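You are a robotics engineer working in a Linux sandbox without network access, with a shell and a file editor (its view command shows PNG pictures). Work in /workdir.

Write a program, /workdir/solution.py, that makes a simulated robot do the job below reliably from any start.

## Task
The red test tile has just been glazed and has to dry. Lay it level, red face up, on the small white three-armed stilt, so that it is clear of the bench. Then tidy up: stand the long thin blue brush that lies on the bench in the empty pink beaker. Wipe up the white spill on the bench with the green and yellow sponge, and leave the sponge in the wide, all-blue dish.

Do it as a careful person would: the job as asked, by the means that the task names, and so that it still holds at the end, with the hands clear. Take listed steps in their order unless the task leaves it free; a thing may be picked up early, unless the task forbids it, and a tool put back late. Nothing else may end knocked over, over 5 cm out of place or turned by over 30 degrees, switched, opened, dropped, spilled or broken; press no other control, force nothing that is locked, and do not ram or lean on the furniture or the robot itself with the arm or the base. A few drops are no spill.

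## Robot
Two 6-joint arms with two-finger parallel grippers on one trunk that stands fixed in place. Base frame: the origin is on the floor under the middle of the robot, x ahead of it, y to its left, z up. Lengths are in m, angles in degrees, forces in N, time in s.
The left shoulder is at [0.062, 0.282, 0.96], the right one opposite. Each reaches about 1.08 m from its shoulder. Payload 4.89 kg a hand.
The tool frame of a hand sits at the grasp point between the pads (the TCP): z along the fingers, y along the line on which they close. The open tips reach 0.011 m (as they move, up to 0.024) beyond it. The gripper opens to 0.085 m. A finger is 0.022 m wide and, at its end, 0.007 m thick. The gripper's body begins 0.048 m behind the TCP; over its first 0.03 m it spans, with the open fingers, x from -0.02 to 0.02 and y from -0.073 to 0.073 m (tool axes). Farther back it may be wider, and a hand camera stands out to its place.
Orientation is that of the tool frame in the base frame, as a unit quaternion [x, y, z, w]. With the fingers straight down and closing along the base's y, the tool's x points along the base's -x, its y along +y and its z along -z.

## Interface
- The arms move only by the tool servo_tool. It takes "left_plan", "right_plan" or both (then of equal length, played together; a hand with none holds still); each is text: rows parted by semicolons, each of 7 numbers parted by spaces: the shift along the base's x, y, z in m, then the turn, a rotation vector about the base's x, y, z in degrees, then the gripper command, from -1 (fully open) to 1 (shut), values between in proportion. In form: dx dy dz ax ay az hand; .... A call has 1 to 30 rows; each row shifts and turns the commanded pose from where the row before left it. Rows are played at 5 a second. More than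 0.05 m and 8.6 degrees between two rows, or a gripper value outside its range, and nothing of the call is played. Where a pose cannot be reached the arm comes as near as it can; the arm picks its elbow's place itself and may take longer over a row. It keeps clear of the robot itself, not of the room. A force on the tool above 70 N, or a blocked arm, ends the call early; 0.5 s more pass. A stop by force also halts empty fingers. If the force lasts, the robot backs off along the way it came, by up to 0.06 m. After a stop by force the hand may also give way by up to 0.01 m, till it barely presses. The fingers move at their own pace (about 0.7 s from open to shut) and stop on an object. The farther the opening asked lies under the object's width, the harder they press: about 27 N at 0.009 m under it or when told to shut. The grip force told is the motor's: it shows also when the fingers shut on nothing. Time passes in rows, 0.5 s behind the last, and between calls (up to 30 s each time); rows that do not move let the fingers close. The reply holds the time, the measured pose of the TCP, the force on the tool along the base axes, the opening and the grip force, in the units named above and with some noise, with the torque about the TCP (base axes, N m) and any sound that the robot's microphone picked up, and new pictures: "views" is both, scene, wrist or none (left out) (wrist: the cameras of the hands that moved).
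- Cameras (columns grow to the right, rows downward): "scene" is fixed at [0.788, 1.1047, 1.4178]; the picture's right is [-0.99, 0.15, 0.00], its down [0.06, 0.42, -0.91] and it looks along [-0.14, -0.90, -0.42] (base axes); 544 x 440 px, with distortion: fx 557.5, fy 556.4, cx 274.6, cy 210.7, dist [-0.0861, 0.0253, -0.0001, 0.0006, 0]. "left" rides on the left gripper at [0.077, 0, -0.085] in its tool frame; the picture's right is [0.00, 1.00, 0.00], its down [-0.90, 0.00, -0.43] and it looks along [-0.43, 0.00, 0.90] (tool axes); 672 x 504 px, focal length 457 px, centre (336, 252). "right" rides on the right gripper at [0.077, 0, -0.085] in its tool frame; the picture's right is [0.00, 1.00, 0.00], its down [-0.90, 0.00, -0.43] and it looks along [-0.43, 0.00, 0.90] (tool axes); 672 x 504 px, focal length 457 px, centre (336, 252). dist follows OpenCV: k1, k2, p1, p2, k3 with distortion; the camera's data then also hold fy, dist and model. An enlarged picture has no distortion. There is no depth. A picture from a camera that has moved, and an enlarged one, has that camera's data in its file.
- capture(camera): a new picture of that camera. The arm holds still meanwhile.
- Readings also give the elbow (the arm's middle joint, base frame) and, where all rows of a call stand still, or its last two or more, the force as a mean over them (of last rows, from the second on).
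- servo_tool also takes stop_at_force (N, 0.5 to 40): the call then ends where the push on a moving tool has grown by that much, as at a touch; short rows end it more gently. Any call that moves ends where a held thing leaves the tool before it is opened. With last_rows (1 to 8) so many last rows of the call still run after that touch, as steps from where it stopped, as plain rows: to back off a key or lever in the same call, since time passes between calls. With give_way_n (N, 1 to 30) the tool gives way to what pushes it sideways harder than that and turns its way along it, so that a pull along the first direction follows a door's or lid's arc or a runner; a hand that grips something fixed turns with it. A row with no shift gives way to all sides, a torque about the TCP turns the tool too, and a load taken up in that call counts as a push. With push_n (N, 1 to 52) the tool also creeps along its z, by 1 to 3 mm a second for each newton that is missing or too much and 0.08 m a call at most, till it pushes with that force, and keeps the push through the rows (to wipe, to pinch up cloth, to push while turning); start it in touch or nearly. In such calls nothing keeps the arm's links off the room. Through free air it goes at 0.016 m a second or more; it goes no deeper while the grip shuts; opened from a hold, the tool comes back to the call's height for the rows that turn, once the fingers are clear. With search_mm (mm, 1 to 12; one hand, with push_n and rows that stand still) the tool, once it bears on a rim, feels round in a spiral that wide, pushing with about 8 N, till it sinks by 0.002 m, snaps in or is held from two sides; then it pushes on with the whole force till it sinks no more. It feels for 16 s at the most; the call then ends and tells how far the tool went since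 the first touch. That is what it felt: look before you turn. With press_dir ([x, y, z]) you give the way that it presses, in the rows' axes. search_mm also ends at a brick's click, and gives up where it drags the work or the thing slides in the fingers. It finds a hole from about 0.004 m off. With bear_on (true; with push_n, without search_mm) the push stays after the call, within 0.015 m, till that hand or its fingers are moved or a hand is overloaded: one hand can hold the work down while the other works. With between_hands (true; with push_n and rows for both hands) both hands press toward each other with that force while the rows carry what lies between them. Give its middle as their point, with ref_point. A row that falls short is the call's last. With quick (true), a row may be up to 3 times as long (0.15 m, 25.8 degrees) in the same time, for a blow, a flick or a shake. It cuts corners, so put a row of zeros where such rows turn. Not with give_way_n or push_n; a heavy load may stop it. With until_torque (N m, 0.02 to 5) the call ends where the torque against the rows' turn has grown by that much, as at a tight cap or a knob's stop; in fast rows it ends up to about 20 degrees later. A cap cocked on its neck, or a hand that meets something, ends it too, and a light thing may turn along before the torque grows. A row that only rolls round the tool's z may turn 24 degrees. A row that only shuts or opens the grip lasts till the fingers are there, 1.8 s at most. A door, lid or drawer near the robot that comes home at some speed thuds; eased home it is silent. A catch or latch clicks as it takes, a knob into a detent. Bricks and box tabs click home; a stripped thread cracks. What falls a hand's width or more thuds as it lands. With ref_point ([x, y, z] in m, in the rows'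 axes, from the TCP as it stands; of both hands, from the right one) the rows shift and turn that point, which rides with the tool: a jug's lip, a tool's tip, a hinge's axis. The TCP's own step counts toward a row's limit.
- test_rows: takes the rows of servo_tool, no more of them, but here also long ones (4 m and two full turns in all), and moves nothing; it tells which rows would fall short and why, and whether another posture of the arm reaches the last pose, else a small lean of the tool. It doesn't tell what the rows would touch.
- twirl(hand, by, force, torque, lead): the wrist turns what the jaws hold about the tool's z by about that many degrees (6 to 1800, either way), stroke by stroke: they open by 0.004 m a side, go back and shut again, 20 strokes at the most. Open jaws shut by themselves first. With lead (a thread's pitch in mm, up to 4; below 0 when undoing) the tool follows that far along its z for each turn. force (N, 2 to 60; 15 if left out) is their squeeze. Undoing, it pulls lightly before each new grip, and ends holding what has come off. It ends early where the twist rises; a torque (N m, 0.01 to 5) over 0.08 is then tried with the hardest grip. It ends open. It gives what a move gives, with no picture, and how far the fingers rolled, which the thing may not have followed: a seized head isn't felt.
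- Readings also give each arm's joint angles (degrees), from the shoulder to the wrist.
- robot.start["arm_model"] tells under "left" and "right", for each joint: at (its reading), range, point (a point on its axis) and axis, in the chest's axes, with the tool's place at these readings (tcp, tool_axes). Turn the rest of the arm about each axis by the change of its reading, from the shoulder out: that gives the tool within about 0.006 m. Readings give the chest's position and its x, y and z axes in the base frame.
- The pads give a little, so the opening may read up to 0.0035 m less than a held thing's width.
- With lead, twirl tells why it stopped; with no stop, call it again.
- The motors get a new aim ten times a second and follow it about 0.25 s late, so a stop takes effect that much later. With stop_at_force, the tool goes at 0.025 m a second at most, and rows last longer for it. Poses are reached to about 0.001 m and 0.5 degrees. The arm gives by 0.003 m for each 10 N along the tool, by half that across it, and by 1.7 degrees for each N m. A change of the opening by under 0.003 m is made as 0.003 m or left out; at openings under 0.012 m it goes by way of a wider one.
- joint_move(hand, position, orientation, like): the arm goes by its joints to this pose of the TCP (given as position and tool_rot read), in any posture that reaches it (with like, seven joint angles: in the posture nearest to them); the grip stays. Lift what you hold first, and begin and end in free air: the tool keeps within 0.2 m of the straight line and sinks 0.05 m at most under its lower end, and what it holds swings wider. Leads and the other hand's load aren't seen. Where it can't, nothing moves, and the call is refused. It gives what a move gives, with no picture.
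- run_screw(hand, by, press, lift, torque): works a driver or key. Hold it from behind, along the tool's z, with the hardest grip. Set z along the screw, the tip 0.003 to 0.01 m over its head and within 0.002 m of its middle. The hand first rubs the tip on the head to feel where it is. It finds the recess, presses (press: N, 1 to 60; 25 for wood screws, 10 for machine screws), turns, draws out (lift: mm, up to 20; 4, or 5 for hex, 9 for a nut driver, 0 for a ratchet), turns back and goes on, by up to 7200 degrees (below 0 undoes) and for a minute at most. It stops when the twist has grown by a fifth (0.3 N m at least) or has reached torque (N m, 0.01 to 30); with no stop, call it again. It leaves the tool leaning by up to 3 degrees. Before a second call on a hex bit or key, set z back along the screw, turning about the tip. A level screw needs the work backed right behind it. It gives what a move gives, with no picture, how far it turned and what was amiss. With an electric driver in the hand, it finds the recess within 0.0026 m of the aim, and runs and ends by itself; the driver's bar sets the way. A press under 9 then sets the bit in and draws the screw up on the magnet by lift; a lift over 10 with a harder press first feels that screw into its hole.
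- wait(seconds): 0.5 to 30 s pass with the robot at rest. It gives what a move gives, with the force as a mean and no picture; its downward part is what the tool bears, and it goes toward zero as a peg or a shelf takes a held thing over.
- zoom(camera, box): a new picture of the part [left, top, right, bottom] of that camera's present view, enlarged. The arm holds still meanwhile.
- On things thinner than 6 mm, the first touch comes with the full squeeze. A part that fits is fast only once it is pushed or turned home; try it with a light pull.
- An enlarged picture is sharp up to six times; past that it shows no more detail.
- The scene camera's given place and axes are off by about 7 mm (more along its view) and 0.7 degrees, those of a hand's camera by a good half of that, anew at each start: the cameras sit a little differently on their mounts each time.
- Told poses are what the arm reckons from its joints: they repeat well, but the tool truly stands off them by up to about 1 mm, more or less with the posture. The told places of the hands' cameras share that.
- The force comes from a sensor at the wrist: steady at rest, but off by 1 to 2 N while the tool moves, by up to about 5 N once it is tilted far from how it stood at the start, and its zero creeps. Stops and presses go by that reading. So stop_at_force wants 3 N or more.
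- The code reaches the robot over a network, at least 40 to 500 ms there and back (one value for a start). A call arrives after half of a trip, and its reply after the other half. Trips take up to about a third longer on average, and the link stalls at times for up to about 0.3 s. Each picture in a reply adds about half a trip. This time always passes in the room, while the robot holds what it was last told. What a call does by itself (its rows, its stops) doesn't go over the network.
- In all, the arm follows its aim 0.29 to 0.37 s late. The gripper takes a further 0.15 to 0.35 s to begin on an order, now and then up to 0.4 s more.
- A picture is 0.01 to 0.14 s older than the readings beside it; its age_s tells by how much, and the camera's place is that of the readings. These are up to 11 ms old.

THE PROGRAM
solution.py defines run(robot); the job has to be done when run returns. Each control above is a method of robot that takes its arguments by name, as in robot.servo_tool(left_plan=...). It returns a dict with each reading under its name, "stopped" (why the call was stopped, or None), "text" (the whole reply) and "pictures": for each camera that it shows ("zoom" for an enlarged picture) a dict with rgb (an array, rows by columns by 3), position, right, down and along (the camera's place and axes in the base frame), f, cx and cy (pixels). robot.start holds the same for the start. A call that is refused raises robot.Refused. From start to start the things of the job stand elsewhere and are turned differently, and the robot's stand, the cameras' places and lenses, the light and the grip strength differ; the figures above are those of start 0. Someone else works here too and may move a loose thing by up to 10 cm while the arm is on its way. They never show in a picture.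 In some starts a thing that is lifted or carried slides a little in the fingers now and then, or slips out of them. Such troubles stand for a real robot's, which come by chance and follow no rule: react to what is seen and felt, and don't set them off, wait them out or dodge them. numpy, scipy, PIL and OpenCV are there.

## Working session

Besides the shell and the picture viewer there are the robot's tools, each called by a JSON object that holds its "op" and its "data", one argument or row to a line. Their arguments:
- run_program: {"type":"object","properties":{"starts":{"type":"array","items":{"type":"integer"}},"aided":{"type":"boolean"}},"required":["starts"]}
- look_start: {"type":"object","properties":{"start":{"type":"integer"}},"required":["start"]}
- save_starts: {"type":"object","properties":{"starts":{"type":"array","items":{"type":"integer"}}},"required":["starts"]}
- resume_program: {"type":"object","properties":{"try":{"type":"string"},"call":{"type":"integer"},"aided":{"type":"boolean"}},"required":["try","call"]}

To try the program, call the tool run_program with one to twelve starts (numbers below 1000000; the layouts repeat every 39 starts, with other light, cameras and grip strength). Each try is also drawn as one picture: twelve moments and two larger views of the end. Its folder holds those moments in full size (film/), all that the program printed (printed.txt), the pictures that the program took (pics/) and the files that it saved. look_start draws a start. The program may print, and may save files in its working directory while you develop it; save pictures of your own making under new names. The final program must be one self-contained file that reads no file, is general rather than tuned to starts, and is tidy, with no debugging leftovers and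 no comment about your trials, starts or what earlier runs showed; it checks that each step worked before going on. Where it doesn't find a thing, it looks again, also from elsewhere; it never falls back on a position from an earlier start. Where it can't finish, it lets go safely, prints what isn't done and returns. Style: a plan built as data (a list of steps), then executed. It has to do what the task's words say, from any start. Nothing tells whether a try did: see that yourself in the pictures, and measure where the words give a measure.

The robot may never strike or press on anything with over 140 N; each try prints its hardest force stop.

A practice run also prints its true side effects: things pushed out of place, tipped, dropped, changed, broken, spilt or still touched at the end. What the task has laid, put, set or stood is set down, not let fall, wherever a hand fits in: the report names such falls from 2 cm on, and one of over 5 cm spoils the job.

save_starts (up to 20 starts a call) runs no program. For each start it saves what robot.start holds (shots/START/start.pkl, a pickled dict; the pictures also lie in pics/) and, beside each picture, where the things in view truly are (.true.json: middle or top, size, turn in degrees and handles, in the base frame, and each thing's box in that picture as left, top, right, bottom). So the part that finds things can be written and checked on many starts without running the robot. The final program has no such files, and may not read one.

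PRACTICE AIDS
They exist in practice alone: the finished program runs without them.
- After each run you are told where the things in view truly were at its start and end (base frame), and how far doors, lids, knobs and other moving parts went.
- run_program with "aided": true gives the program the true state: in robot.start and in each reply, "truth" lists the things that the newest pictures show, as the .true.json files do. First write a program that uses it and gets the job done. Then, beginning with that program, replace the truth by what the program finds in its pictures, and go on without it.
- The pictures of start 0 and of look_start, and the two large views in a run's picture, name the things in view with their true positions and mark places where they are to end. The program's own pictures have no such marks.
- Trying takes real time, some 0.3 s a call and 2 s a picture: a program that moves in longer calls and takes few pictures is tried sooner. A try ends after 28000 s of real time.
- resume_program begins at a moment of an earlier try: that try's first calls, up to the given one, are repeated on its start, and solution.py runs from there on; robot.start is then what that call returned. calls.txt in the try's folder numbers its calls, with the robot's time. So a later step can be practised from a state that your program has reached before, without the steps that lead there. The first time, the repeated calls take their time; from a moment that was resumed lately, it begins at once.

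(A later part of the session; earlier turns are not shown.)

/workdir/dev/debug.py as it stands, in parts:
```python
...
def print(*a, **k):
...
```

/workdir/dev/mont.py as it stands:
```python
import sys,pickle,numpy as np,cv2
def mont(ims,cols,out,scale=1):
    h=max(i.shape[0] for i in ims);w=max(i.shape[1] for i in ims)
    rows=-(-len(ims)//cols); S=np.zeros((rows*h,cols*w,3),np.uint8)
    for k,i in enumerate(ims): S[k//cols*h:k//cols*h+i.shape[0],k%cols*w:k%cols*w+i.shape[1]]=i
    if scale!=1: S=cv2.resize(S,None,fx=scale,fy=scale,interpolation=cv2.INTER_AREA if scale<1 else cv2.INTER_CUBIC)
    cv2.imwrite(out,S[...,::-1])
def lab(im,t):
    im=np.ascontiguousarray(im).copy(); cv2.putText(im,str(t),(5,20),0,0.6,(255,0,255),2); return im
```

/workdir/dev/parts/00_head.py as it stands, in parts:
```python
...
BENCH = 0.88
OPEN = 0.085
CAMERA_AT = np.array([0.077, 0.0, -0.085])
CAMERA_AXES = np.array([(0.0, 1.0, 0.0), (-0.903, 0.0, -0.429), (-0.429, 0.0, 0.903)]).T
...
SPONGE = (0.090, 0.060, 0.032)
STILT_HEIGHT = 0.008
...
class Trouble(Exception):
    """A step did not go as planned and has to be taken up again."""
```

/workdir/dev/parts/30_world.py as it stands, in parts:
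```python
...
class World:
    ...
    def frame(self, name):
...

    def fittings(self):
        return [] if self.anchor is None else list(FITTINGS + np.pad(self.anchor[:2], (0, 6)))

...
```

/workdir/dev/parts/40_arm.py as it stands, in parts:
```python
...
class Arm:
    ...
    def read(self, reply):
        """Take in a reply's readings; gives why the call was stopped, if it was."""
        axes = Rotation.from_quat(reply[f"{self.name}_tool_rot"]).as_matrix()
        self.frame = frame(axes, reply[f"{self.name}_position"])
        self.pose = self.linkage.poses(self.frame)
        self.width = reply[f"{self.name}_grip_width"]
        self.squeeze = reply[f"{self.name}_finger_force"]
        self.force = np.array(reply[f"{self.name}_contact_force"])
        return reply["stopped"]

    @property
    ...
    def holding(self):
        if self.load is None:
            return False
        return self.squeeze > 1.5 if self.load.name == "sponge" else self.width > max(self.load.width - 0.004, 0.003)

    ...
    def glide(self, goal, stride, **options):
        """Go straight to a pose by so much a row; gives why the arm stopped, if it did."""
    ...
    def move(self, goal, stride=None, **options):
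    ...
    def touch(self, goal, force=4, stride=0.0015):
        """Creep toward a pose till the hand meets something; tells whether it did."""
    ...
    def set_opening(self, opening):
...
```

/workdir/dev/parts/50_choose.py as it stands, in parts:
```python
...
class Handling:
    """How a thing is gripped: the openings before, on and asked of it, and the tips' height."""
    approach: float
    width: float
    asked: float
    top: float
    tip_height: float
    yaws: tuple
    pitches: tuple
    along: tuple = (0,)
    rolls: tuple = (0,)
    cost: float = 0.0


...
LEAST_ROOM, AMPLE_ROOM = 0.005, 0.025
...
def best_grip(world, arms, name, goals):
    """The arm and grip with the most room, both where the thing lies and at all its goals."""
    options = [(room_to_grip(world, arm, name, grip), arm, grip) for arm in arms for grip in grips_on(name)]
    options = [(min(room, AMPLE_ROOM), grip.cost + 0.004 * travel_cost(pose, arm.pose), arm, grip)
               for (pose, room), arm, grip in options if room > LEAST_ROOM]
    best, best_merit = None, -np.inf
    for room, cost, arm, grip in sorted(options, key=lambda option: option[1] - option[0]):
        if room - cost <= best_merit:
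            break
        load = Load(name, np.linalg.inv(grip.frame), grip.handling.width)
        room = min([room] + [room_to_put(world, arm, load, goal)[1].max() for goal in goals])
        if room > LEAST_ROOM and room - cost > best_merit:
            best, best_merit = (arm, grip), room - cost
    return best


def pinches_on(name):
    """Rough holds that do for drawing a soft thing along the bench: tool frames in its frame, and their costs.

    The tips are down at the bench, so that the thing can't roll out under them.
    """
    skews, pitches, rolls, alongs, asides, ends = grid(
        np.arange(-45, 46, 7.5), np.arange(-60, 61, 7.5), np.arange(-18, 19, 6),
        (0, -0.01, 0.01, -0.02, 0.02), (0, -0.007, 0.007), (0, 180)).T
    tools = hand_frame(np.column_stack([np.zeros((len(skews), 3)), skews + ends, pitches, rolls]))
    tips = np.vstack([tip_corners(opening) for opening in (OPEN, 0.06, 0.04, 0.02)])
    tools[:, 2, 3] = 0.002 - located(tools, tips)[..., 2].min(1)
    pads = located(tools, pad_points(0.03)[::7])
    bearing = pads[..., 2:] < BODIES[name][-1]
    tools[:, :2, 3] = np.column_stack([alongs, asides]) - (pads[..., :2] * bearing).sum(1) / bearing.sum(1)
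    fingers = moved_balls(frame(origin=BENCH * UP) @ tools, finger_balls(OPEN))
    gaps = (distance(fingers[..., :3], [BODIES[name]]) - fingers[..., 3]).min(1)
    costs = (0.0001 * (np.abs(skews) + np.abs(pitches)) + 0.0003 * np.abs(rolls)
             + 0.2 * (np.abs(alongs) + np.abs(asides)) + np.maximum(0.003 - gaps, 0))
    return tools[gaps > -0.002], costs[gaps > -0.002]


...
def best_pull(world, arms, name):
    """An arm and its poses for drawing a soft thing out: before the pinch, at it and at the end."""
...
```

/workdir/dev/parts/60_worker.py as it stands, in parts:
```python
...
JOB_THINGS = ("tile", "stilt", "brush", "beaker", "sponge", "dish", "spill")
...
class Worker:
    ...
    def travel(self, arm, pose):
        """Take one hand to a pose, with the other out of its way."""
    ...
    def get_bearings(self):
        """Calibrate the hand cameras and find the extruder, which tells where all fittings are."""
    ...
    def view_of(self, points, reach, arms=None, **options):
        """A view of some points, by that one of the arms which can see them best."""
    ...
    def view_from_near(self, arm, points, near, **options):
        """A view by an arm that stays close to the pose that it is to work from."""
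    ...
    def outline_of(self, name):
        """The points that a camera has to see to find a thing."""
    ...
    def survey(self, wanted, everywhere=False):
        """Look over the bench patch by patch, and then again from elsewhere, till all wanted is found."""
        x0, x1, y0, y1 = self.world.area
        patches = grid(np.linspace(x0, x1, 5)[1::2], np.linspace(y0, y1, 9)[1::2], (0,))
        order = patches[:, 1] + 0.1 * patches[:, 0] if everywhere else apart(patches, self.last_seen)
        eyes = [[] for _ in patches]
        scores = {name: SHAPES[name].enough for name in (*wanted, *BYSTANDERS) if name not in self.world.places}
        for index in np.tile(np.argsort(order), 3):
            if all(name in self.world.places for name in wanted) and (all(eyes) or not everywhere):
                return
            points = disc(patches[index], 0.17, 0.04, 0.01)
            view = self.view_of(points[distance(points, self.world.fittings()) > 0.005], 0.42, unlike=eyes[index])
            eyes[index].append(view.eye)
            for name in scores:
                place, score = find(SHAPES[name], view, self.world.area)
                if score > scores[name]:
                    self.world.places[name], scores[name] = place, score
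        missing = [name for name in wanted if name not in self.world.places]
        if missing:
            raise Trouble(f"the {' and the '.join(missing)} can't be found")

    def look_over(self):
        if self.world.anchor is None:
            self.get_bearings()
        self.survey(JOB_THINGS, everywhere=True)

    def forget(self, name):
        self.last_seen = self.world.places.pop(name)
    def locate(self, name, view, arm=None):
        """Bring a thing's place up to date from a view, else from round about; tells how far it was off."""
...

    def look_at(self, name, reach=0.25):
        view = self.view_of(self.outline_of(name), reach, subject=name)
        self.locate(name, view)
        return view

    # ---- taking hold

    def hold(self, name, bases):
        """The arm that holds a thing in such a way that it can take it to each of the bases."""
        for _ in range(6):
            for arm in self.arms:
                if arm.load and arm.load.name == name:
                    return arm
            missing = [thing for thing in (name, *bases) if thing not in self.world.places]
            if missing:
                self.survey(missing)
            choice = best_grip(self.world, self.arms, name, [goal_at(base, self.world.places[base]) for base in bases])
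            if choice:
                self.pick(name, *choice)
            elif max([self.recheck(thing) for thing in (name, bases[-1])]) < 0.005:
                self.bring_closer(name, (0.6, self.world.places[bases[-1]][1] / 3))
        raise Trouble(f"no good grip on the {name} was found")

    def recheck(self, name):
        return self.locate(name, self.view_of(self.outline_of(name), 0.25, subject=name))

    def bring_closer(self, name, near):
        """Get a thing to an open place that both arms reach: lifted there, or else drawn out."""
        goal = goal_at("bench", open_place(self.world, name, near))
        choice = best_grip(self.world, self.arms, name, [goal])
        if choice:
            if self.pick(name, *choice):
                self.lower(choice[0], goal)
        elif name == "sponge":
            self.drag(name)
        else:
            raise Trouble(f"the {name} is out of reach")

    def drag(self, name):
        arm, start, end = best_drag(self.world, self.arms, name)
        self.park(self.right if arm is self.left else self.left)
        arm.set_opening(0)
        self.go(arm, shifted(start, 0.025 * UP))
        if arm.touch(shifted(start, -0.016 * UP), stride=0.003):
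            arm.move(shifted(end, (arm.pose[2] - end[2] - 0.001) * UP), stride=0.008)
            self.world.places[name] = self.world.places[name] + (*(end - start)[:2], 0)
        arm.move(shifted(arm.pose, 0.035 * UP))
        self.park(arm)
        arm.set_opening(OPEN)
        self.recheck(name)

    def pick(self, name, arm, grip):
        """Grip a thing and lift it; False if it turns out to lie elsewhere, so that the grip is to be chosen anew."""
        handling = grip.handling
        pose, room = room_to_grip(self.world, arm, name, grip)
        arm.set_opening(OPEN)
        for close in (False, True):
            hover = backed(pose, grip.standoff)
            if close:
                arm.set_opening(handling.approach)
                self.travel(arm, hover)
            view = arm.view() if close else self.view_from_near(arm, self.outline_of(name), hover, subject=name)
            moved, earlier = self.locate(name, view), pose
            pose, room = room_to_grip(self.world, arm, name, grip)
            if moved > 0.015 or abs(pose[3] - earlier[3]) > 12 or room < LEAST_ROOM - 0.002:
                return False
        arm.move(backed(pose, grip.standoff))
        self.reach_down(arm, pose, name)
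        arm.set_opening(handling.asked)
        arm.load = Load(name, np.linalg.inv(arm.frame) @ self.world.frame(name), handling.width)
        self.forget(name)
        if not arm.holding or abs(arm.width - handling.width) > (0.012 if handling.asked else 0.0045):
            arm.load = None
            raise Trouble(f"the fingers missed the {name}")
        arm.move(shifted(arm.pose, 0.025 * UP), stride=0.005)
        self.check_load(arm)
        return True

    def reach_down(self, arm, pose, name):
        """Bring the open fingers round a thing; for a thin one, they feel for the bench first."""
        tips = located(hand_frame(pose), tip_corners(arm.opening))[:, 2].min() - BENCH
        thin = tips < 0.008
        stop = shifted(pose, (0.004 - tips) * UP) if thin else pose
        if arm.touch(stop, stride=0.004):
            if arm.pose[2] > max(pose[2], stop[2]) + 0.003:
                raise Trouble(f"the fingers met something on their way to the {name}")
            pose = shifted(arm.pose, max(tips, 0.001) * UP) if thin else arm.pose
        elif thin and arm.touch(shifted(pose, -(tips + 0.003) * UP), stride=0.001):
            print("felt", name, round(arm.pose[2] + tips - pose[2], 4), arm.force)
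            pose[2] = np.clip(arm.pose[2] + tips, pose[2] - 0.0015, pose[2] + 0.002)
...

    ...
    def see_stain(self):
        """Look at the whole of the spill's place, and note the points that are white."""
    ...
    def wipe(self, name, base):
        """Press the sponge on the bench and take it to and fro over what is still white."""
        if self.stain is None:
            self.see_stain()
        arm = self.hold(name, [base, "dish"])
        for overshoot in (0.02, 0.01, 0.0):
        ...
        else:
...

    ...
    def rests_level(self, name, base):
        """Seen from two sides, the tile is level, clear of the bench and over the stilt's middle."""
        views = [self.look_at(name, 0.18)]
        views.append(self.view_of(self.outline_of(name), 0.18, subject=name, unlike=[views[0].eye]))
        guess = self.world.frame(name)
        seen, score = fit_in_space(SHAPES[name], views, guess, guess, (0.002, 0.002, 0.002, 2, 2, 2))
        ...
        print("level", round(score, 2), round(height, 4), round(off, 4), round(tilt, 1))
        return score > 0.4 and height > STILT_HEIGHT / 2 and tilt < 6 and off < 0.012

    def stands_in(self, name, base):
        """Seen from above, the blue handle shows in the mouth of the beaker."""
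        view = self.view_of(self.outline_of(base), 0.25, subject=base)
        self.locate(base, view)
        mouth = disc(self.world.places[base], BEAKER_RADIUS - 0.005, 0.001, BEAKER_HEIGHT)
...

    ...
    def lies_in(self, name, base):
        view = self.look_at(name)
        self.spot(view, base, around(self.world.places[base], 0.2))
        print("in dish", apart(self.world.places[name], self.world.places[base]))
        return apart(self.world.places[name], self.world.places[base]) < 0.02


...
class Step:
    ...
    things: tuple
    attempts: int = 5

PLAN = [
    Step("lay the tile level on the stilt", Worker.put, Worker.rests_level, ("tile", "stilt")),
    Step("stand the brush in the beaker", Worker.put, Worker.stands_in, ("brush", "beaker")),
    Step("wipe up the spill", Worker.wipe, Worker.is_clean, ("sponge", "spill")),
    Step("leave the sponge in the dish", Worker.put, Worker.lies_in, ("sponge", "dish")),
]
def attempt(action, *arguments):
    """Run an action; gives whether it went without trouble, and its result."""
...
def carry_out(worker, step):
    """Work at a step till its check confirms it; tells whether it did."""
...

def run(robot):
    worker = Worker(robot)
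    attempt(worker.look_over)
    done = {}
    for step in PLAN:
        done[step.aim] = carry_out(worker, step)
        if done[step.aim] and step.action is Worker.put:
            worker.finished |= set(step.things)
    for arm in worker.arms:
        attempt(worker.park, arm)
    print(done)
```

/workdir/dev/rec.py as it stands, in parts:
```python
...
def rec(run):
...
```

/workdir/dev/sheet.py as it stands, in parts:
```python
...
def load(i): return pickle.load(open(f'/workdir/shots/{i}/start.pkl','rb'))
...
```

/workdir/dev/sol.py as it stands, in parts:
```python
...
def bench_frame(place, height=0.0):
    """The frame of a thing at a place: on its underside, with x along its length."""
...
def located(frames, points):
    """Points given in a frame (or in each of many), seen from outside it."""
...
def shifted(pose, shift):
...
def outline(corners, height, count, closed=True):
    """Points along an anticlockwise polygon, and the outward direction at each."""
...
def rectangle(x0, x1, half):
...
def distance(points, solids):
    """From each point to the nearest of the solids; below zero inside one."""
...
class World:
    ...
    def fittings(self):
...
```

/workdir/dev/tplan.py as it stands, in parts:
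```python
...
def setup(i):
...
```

View /workdir/start0/pics/000_scene.png

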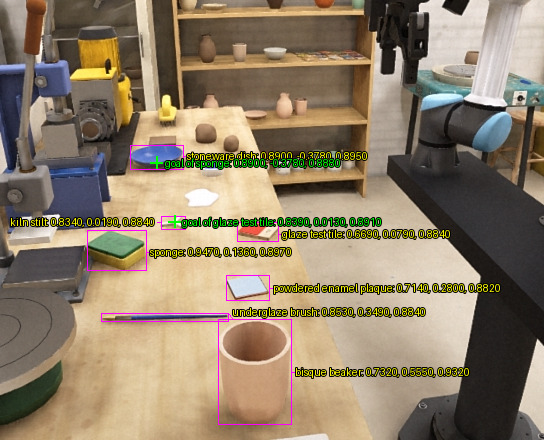

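```bash
cd /workdir/dev; cat > tgap.py <<'E'
from tplan import *
for i in range(39):
    w=setup(i); W=w.world
    pts=located(bench_frame(W.places['sponge']),outline(rectangle(-.045,.045,.03),.003,40)[0]); F=W.fittings()
    D=[distance(pts,[f]).min() for f in F]; k=int(np.argmin(D))
    print(i,k,'%.0f'%(1000*D[k]),end=' | ')
E
python tgap.py; echo; cd ../runs; grep -h "STOPPED" 01[1-4]*/log.txt | cut -d']' -f2 | cut -c1-110 | sort | uniq -c | sort -rn | head; grep -h "lower\|level\|blue \|in dish\|wipe " 011*/log.txt | cut -d']' -f2- | sort | cut -c1-80
```

```text
0 11 -3 | 1 0 7 | 2 11 182 | 3 11 14 | 4 0 37 | 5 11 83 | 6 11 21 | 7 11 24 | 8 0 22 | 9 0 66 | 10 11 7 | 11 0 218 | 12 11 79 | 13 0 14 | 14 0 1 | 15 11 204 | 16 0 17 | 17 11 152 | 18 0 1 | 19 0 8 | 20 11 27 | 21 0 3 | 22 11 -0 | 23 0 11 | 24 0 47 | 25 11 5 | 26 11 13 | 27 11 -3 | 28 11 -3 | 29 0 25 | 30 0 109 | 31 0 30 | 32 11 6 | 33 11 24 | 34 0 117 | 35 11 -3 | 36 11 19 | 37 11 5 | 38 0 6 | 
      9  STOPPED stopped in row 4 (left hand): the arm was blocked (forearm on something outside); the commanded pose 
      3  STOPPED stopped in row 6 (right hand): the held thing left the tool; the commanded pose is now the measured o
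      3  STOPPED stopped in row 5 (right hand): the held thing left the tool; the commanded pose is now the measured o
      3  STOPPED stopped in row 3 (left hand): the held thing left the tool; the commanded pose is now the measured on
      2  STOPPED stopped in row 5 (left hand): the held thing left the tool; the commanded pose is now the measured on
      1  STOPPED stopped in row 9 (left hand): the arm was blocked (forearm on something outside); the commanded pose 
      1  STOPPED stopped in row 8 (right hand): the held thing left the tool; the commanded pose is now the measured o
      1  STOPPED stopped in row 8 (left hand): the held thing left the tool; the commanded pose is now the measured on
      1  STOPPED stopped in row 4 (right hand): the held thing left the tool; the commanded pose is now the measured o
 STOPPED stopped in row 8 (left hand): the held thing left the tool; the command
 blue 151
 blue 169
 blue 181
 blue 182
 blue 207
 blue 208
 blue 211
 blue 231
 blue 240
 blue 241
 blue 244
 blue 256
 in dish 0.0009070299461721706
 in dish 0.0009544548213762193
 in dish 0.0012500000000000623
 in dish 0.0012747548783981755
 in dish 0.002061552812809007
 in dish 0.00357945526581909
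 in dish 0.0045069390943298935
 in dish 0.006174544517614071
 level 0.82 0.0061 0.003 1.0
 level 0.86 0.004 0.0039 2.2
 level 0.86 0.0071 0.0013 6.0
 level 0.87 0.008 0.0016 1.2
 level 0.88 0.0046 0.0024 0.5
 level 0.89 0.0084 0.0014 1.8
 level 0.9 0.0052 0.0015 1.6
 level 0.9 0.0064 0.0028 1.1
 level 0.91 0.008 0.0012 1.2
 level 0.91 0.0085 0.0013 0.9
 level 0.92 0.0076 0.001 1.6
 level 0.92 0.0086 0.0009 0.9
 lower brush False False -0.003 [-0.6  0.9 -3.9]
 lower brush False False -0.0031 [ 0.1 -0.4  1.1]
 lower brush False False -0.0034 [ 1.6 -0.2 -0.9]
 lower brush False False -0.0038 [0.8 0.7 4.8]
 lower brush False False -0.0039 [1.9 0.  0.5]
 lower brush False False -0.0043 [ 0.3 -0.1 -0.9]
 lower brush False False -0.0043 [ 1.1 -1.2  0.1]
 lower brush False False -0.0043 [-1.3 -2.  -0.3]
 lower brush False True -0.0015 [-0.1 -0.5  3.6]
 lower brush False True -0.0026 [-1.3  0.   4.2]
 lower brush False True -0.0027 [1.2 2.5 1.1]
 lower brush False True -0.0041 [-0.4 -0.4 -0.9]
 lower brush False True 0.0001 [-0.7 -0.4  1.4]
 lower brush False True 0.0002 [-0.6 -0.3  0.8]
 lower sponge False True -0.0001 [0.6 1.7 2.4]
 lower sponge False True -0.0003 [0.3 0.1 2. ]
 lower sponge False True -0.0004 [-0.1  0.   2.5]
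 lower sponge False True -0.0005 [-1.2 -1.5  2.9]
 lower sponge False True -0.0011 [ 1.1 -1.6  3.6]
 lower sponge False True -0.0014 [0.7 1.  4.2]
 lower sponge False True -0.002 [-0.1  0.3  1.9]
 lower sponge False True 0.0014 [-0.1  0.1  2.3]
 lower tile False True -0.0001 [-0.1  0.   1.1]
 lower tile False True -0.0002 [ 0.  -0.6  1. ]
 lower tile False True 0.0 [ 0.3 -0.2  0.6]
 lower tile False True 0.0 [-0.3 -0.1  0.5]
 lower tile False True 0.0 [-0.7 -0.6  0.7]
 lower tile False True 0.0001 [ 0.1 -0.2  0.6]
 lower tile False True 0.0001 [ 0.6 -1.6  0.7]
 lower tile False True 0.0002 [ 0.1 -0.7  0.1]
 lower tile False True 0.0002 [-0.5  0.2  0.5]
 lower tile False True 0.0002 [-0.7  0.2  1. ]
 lower tile False True 0.0003 [-0.6  0.2  0.7]
 lower tile False True 0.0004 [-0.3  0.2  0.5]
 wipe -0.0002 [0.7 0.8 3.1] 9
 wipe -0.0006 [ 0.8 -1.1  5.9] 9
 wipe 0.0005 [-0.6 -0.3  6. ] 9
 wipe 0.0005 [-1.4 -0.6  3.7] 9
 wipe 0.0006 [0.1 0.3 4. ] 9
 wipe 0.0009 [-0.6  0.3  3.7] 9
 wipe 0.0012 [-0.1  0.5  3.6] 9
 wipe 0.0012 [0.3 0.5 3.4] 9
 {'lay the tile level on the stilt': True, 'stand the brush in the beaker': True
 {'lay the tile level on the stilt': True, 'stand the brush in the beaker': True
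 {'lay the tile level on the stilt': True, 'stand the brush in the beaker': True
 {'lay the tile level on the stilt': True, 'stand the brush in the beaker': True
 {'lay the tile level on the stilt': True, 'stand the brush in the beaker': True
 {'lay the tile level on the stilt': True, 'stand the brush in the beaker': True
 {'lay the tile level on the stilt': True, 'stand the brush in the beaker': True
 {'lay the tile level on the stilt': True, 'stand the brush in the beaker': True
 {'lay the tile level on the stilt': True, 'stand the brush in the beaker': True
 {'lay the tile level on the stilt': True, 'stand the brush in the beaker': True
 {'lay the tile level on the stilt': True, 'stand the brush in the beaker': True
 {'lay the tile level on the stilt': True, 'stand the brush in the beaker': True
```

```bash
cd /workdir/dev; python - <<'E'
import re
p='parts/30_world.py'; s=open(p).read()
s=s.replace('''    def fittings(self):
''','''    def is_caught(self, name):
        """Whether the thing is the sponge and has a corner squeezed under a machine."""
        rim = outline(rectangle(-SPONGE[0] / 2, SPONGE[0] / 2, SPONGE[1] / 2), 0.008, 30)[0]
        return name == "sponge" and distance(located(self.frame(name), rim), self.fittings()).min() < -0.002

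    def fittings(self):
''')
open(p,'w').write(s)

p='parts/40_arm.py'; s=open(p).read()
s=s.replace('''        self.force = np.array(reply[f"{self.name}_contact_force"])
''','')
s=s.replace('''        if self.load is None:
            return False
''','''        if self.load is None or self.load.lost:
            return False
''')
s=s.replace('''    width: float


class Arm''','''    width: float
    lost: bool = False


class Arm''')
s=s.replace('''        return reply["stopped"]
''','''        if self.load and "left the tool" in (reply["stopped"] or ""):
            self.load.lost = True
        return reply["stopped"]
''')
open(p,'w').write(s)

p='parts/50_choose.py'; s=open(p).read()
s=s.replace('''    """The arm and grip with the most room, both where the thing lies and at all its goals."""
''','''    """The arm and grip with the most room, both where the thing lies and at all its goals."""
    if world.is_caught(name):
        return None
''')
s=s.replace("0.0001 * (np.abs(skews) + np.abs(pitches)) + 0.0003","0.00025 * np.abs(skews) + 0.0001 * np.abs(pitches) + 0.0003")
open(p,'w').write(s)

p='parts/60_worker.py'; s=open(p).read()
a=s.index('    def drag(self, name):'); b=s.index('    def pick(self')
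s=s[:a]+'''    def draw_out(self, name):
        """Pinch a soft thing low down and draw it along the bench into the open."""
        arm, entry, pose, end = best_pull(self.world, self.arms, name)
        arm.set_opening(OPEN)
        if self.locate(name, self.view_from_near(arm, self.outline_of(name), entry, subject=name)) > 0.006:
            return
        self.travel(arm, entry)
        if arm.touch(pose, force=10, stride=0.004) and arm.pose[2] > pose[2] + 0.006:
            raise Trouble(f"the fingers met something on their way to the {name}")
        arm.set_opening(PINCH)
        stopped = arm.glide(end, 0.006)
        self.world.places[name] = self.world.places[name] + (*(arm.pose - pose)[:2], 0)
        arm.set_opening(OPEN)
        arm.move(shifted(arm.pose, (entry - pose)[:3]), stride=0.008)
        self.recheck(name)

'''+s[b:]
s=s.replace("self.drag(name)","self.draw_out(name)").replace("        stopped = arm.glide(end, 0.006)\n","        arm.glide(end, 0.006)\n")
s=s.replace('''            if moved > 0.015 or abs(pose[3] - earlier[3]) > 12 or room < LEAST_ROOM - 0.002:
''','''            if (moved > 0.015 or abs(pose[3] - earlier[3]) > 12 or room < LEAST_ROOM - 0.002
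                    or self.world.is_caught(name)):
''')
s=s.replace(", arm.force","")
# survey / hold
s=s.replace('''        x0, x1, y0, y1 = self.world.area
        patches''','''        if self.world.anchor is None:
            self.get_bearings()
        x0, x1, y0, y1 = self.world.area
        patches''')
s=s.replace('''    def look_over(self):
        if self.world.anchor is None:
            self.get_bearings()
        self.survey(JOB_THINGS, everywhere=True)

''','')
s=s.replace('''        for _ in range(6):
            for arm in self.arms:
                if arm.load and arm.load.name == name:
                    return arm
            missing = [thing for thing in (name, *bases) if thing not in self.world.places]
            if missing:
                self.survey(missing)
''','''        for _ in range(7):
            self.survey(bases)
            for arm in self.arms:
                if arm.load and arm.load.name == name:
                    return arm
            self.survey([name])
''')
s=s.replace('''    def look_at(self, name, reach=0.25):
        view = self.view_of(self.outline_of(name), reach, subject=name)
        self.locate(name, view)
        return view
''','''    def look_at(self, name, reach=0.25):
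        return self.view_of(self.outline_of(name), reach, subject=name)

    def recheck(self, name):
        return self.locate(name, self.look_at(name))
''')
s=s.replace('''    def recheck(self, name):
        return self.locate(name, self.view_of(self.outline_of(name), 0.25, subject=name))

''','')
s=s.replace('''        views = [self.look_at(name, 0.18)]
''','''        views = [self.look_at(name, 0.18)]
        self.locate(name, views[0])
''')
s=s.replace('''        view = self.view_of(self.outline_of(base), 0.25, subject=base)
''','''        view = self.look_at(base)
''')
s=s.replace('''        view = self.look_at(name)
        self.spot''','''        view = self.look_at(name)
        self.locate(name, view)
        self.spot''')
s=s.replace("height > STILT_HEIGHT / 2 and tilt < 6","height > 0.002 and tilt < 8")
s=s.replace('''        if self.stain is None:
            self.see_stain()
        arm =''','''        self.survey([base])
        if self.stain is None:
            self.see_stain()
        arm =''')
s=s.replace("attempts: int = 5","attempts: int = 4")
a=s.index('def run(robot):')
s=s[:a]+'''def run(robot):
    worker = Worker(robot)
    attempt(worker.survey, JOB_THINGS, True)
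    for step in PLAN:
        if not carry_out(worker, step):
            print(f"Not done: {step.aim}.")
        elif step.action is Worker.put:
            worker.finished |= set(step.things)
    for arm in worker.arms:
        attempt(worker.park, arm)
'''
open(p,'w').write(s)
p='parts/00_head.py'; s=open(p).read()
s=s.replace("OPEN = 0.085\n","OPEN, PINCH = 0.085, 0.016\n")
open(p,'w').write(s)
E
sh build.sh; python tpull.py 0 1 6 7 10 14 16 18 19 21 22 23 25 26 27 28 35 37 38
```

```text
 0 [-0.043, 0.216, 142.237] ----- l pinch at [-21.0, 7.0] skew 0 att [-38.0, 7.0, 0.0] shift [-0.32, 0.0] room 20 slack 18 11:55=20 12:59=36 15:60=52 2.3s
 1 [-0.033, 0.123, 120.854] relay l pinch at [-1.0, 2.0] skew 0 att [-59.0, 15.0, 0.0] shift [-0.15, 0.05] room 24 slack 9 11:64=37 1:34=38 12:67=43 4.1s
 6 [0.029, 0.139, -173.589] ----- l pinch at [-23.0, -1.0] skew 38 att [44.0, 7.0, -18.0] shift [-0.32, 0.0] room 20 slack 8 11:55=20 1:48=22 0:44=34 1.6s
 7 [0.035, 0.139, -177.455] ----- l pinch at [-26.0, 1.0] skew -38 att [-35.0, 38.0, 12.0] shift [-0.24, 0.0] room 17 slack 18 11:63=17 0:36=18 15:68=26 1.0s
10 [-0.048, 0.241, 98.31] ----- l pinch at [-11.0, -1.0] skew 0 att [-82.0, 0.0, 18.0] shift [-0.29, -0.14] room 19 slack 56 11:55=19 12:55=21 15:59=35 4.2s
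14 [0.042, 0.136, 130.05] relay l pinch at [-4.0, 1.0] skew -0 att [-50.0, 23.0, 12.0] shift [-0.2, 0.02] room 19 slack 16 0:36=19 15:69=24 11:63=25 1.4s
16 [-0.045, 0.096, -113.114] ----- l pinch at [-1.0, 3.0] skew 15 att [82.0, -22.0, -6.0] shift [-0.28, 0.05] room 18 slack 8 1:44=18 0:36=20 2:44=46 2.7s
18 [0.04, 0.135, 110.854] ----- l pinch at [-2.0, 2.0] skew 0 att [-69.0, 15.0, 6.0] shift [-0.32, 0.0] room 23 slack 18 15:31=23 0:36=29 22:30=32 1.7s
19 [0.098, 0.136, 152.865] ----- r pinch at [-25.0, 9.0] skew 0 att [153.0, -38.0, -18.0] shift [-0.28, 0.02] room 12 slack 8 15:42=12 1:67=17 0:63=18 0.7s
21 [-0.001, 0.117, -160.56] ----- r pinch at [-21.0, -6.0] skew -30 att [-11.0, 15.0, 0.0] shift [-0.32, 0.0] room 18 slack 7 1:36=18 0:36=24 11:63=35 2.1s
23 [0.015, 0.125, -174.226] ----- r pinch at [-22.0, -1.0] skew -30 att [-24.0, 15.0, 0.0] shift [-0.2, 0.02] room 21 slack 17 1:36=21 0:36=21 11:63=22 2.5s
25 [0.017, 0.141, 99.673] ----- l pinch at [-6.0, 3.0] skew 15 att [-65.0, 30.0, 18.0] shift [-0.32, 0.0] room 19 slack 9 15:69=20 11:63=32 0:36=40 0.8s
26 [0.01, 0.147, 165.809] ----- r pinch at [-16.0, 0.0] skew 0 att [-14.0, 30.0, 18.0] shift [-0.32, 0.0] room 18 slack 10 11:63=18 0:36=20 12:63=22 1.6s
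27 [0.087, 0.153, -131.845] ----- l pinch at [-25.0, -11.0] skew -8 att [41.0, 30.0, -18.0] shift [-0.32, 0.0] room 8 slack 6 1:51=9 11:55=9 12:59=22 0.5s
28 [0.162, 0.157, -149.146] ----- l pinch at [-28.0, -6.0] skew -45 att [-14.0, 45.0, 18.0] shift [-0.28, -0.02] room 8 slack 33 15:68=8 13:63=10 11:31=14 2.2s
35 [-0.039, 0.288, 170.433] ----- l pinch at [-0.0, 0.0] skew 7 att [-2.0, 0.0, 0.0] shift [-0.28, -0.16] room 18 slack 16 15:35=18 11:55=21 16:35=29 2.4s
37 [0.091, 0.145, -156.297] ----- r pinch at [-29.0, -2.0] skew -45 att [159.0, -45.0, -18.0] shift [-0.2, -0.02] room 13 slack 8 1:67=13 15:41=13 0:63=16 0.7s
38 [0.033, 0.138, 100.934] ----- r pinch at [-14.0, 6.0] skew -38 att [63.0, 23.0, -18.0] shift [-0.32, 0.0] room 21 slack 16 1:51=21 11:55=21 2:31=40 0.9s
```

```bash
cd /workdir/dev; cat rec.py multi.py; python - <<'E'
import pickle,glob
for d in sorted(glob.glob('/workdir/runs/011*'))[:6]:
    R=pickle.load(open(d+'/rec.pkl','rb'))
    print(d[-11:],[(j,i['load'][0]) for j,(n,k,r,i) in enumerate(R) if n=='capture' and 'lower' in i['stack'] and i.get('load')])
E
```

```text
import pickle,sys,cv2,numpy as np,glob
from mont import *
def rec(run):
    d=glob.glob(f'/workdir/runs/*{run}')[-1] if not run.startswith('/') else run
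    R=pickle.load(open(d+'/rec.pkl','rb'))
    for n,k,r,i in R:
        if 'picture' in r: r['picture']['rgb']=cv2.imdecode(r['picture']['rgb'],1)
    return R
if __name__=='__main__':
    R=rec(sys.argv[1]); lo,hi=(int(sys.argv[2]),int(sys.argv[3])) if len(sys.argv)>3 else (0,9999)
    ims=[lab(r['picture']['rgb'],f"{j} {k['camera'][0]} {'/'.join(s[:7] for s in i['stack'][:-2])}") for j,(n,k,r,i) in enumerate(R) if 'picture' in r and lo<=j<=hi]
    cols=int(sys.argv[4]) if len(sys.argv)>4 else 4
    mont(ims,cols,'/workdir/view/rec.png',min(1,2/cols))
import sys
from rec import *
ims=[]
for spec in sys.argv[2:]:
    run,*r=spec.split(':'); lo,hi=map(int,r) if r else (0,9999)
    R=rec(run)
    ims+=[lab(cv2.resize(r['picture']['rgb'],(672,504)),f"{run[-7:]} {j} {k['camera'][0]} {'/'.join(s[:7] for s in i['stack'][2:-2])}") for j,(n,k,r,i) in enumerate(R) if 'picture' in r and lo<=j<=hi]
cols=int(sys.argv[1]); mont(ims,cols,'/workdir/view/rec.png',min(1,2/cols))
/011_start0 [(65, 'tile'), (99, 'brush'), (193, 'sponge')]
011_start12 [(65, 'tile'), (102, 'brush'), (131, 'brush'), (195, 'sponge')]
011_start13 [(65, 'tile'), (99, 'brush'), (149, 'sponge')]
011_start19 [(67, 'tile'), (102, 'brush'), (184, 'sponge')]
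011_start21 [(65, 'tile'), (102, 'brush'), (181, 'sponge')]
011_start24 [(63, 'tile'), (97, 'brush'), (148, 'sponge')]
```

```bash
cd /workdir/dev; python multi.py 4 011_start0:99:99 011_start12:131:131 011_start13:99:99 011_start19:102:102 011_start21:102:102 011_start24:97:97 011_start24:148:148 011_start24:63:63
```

```text
(no output)
```

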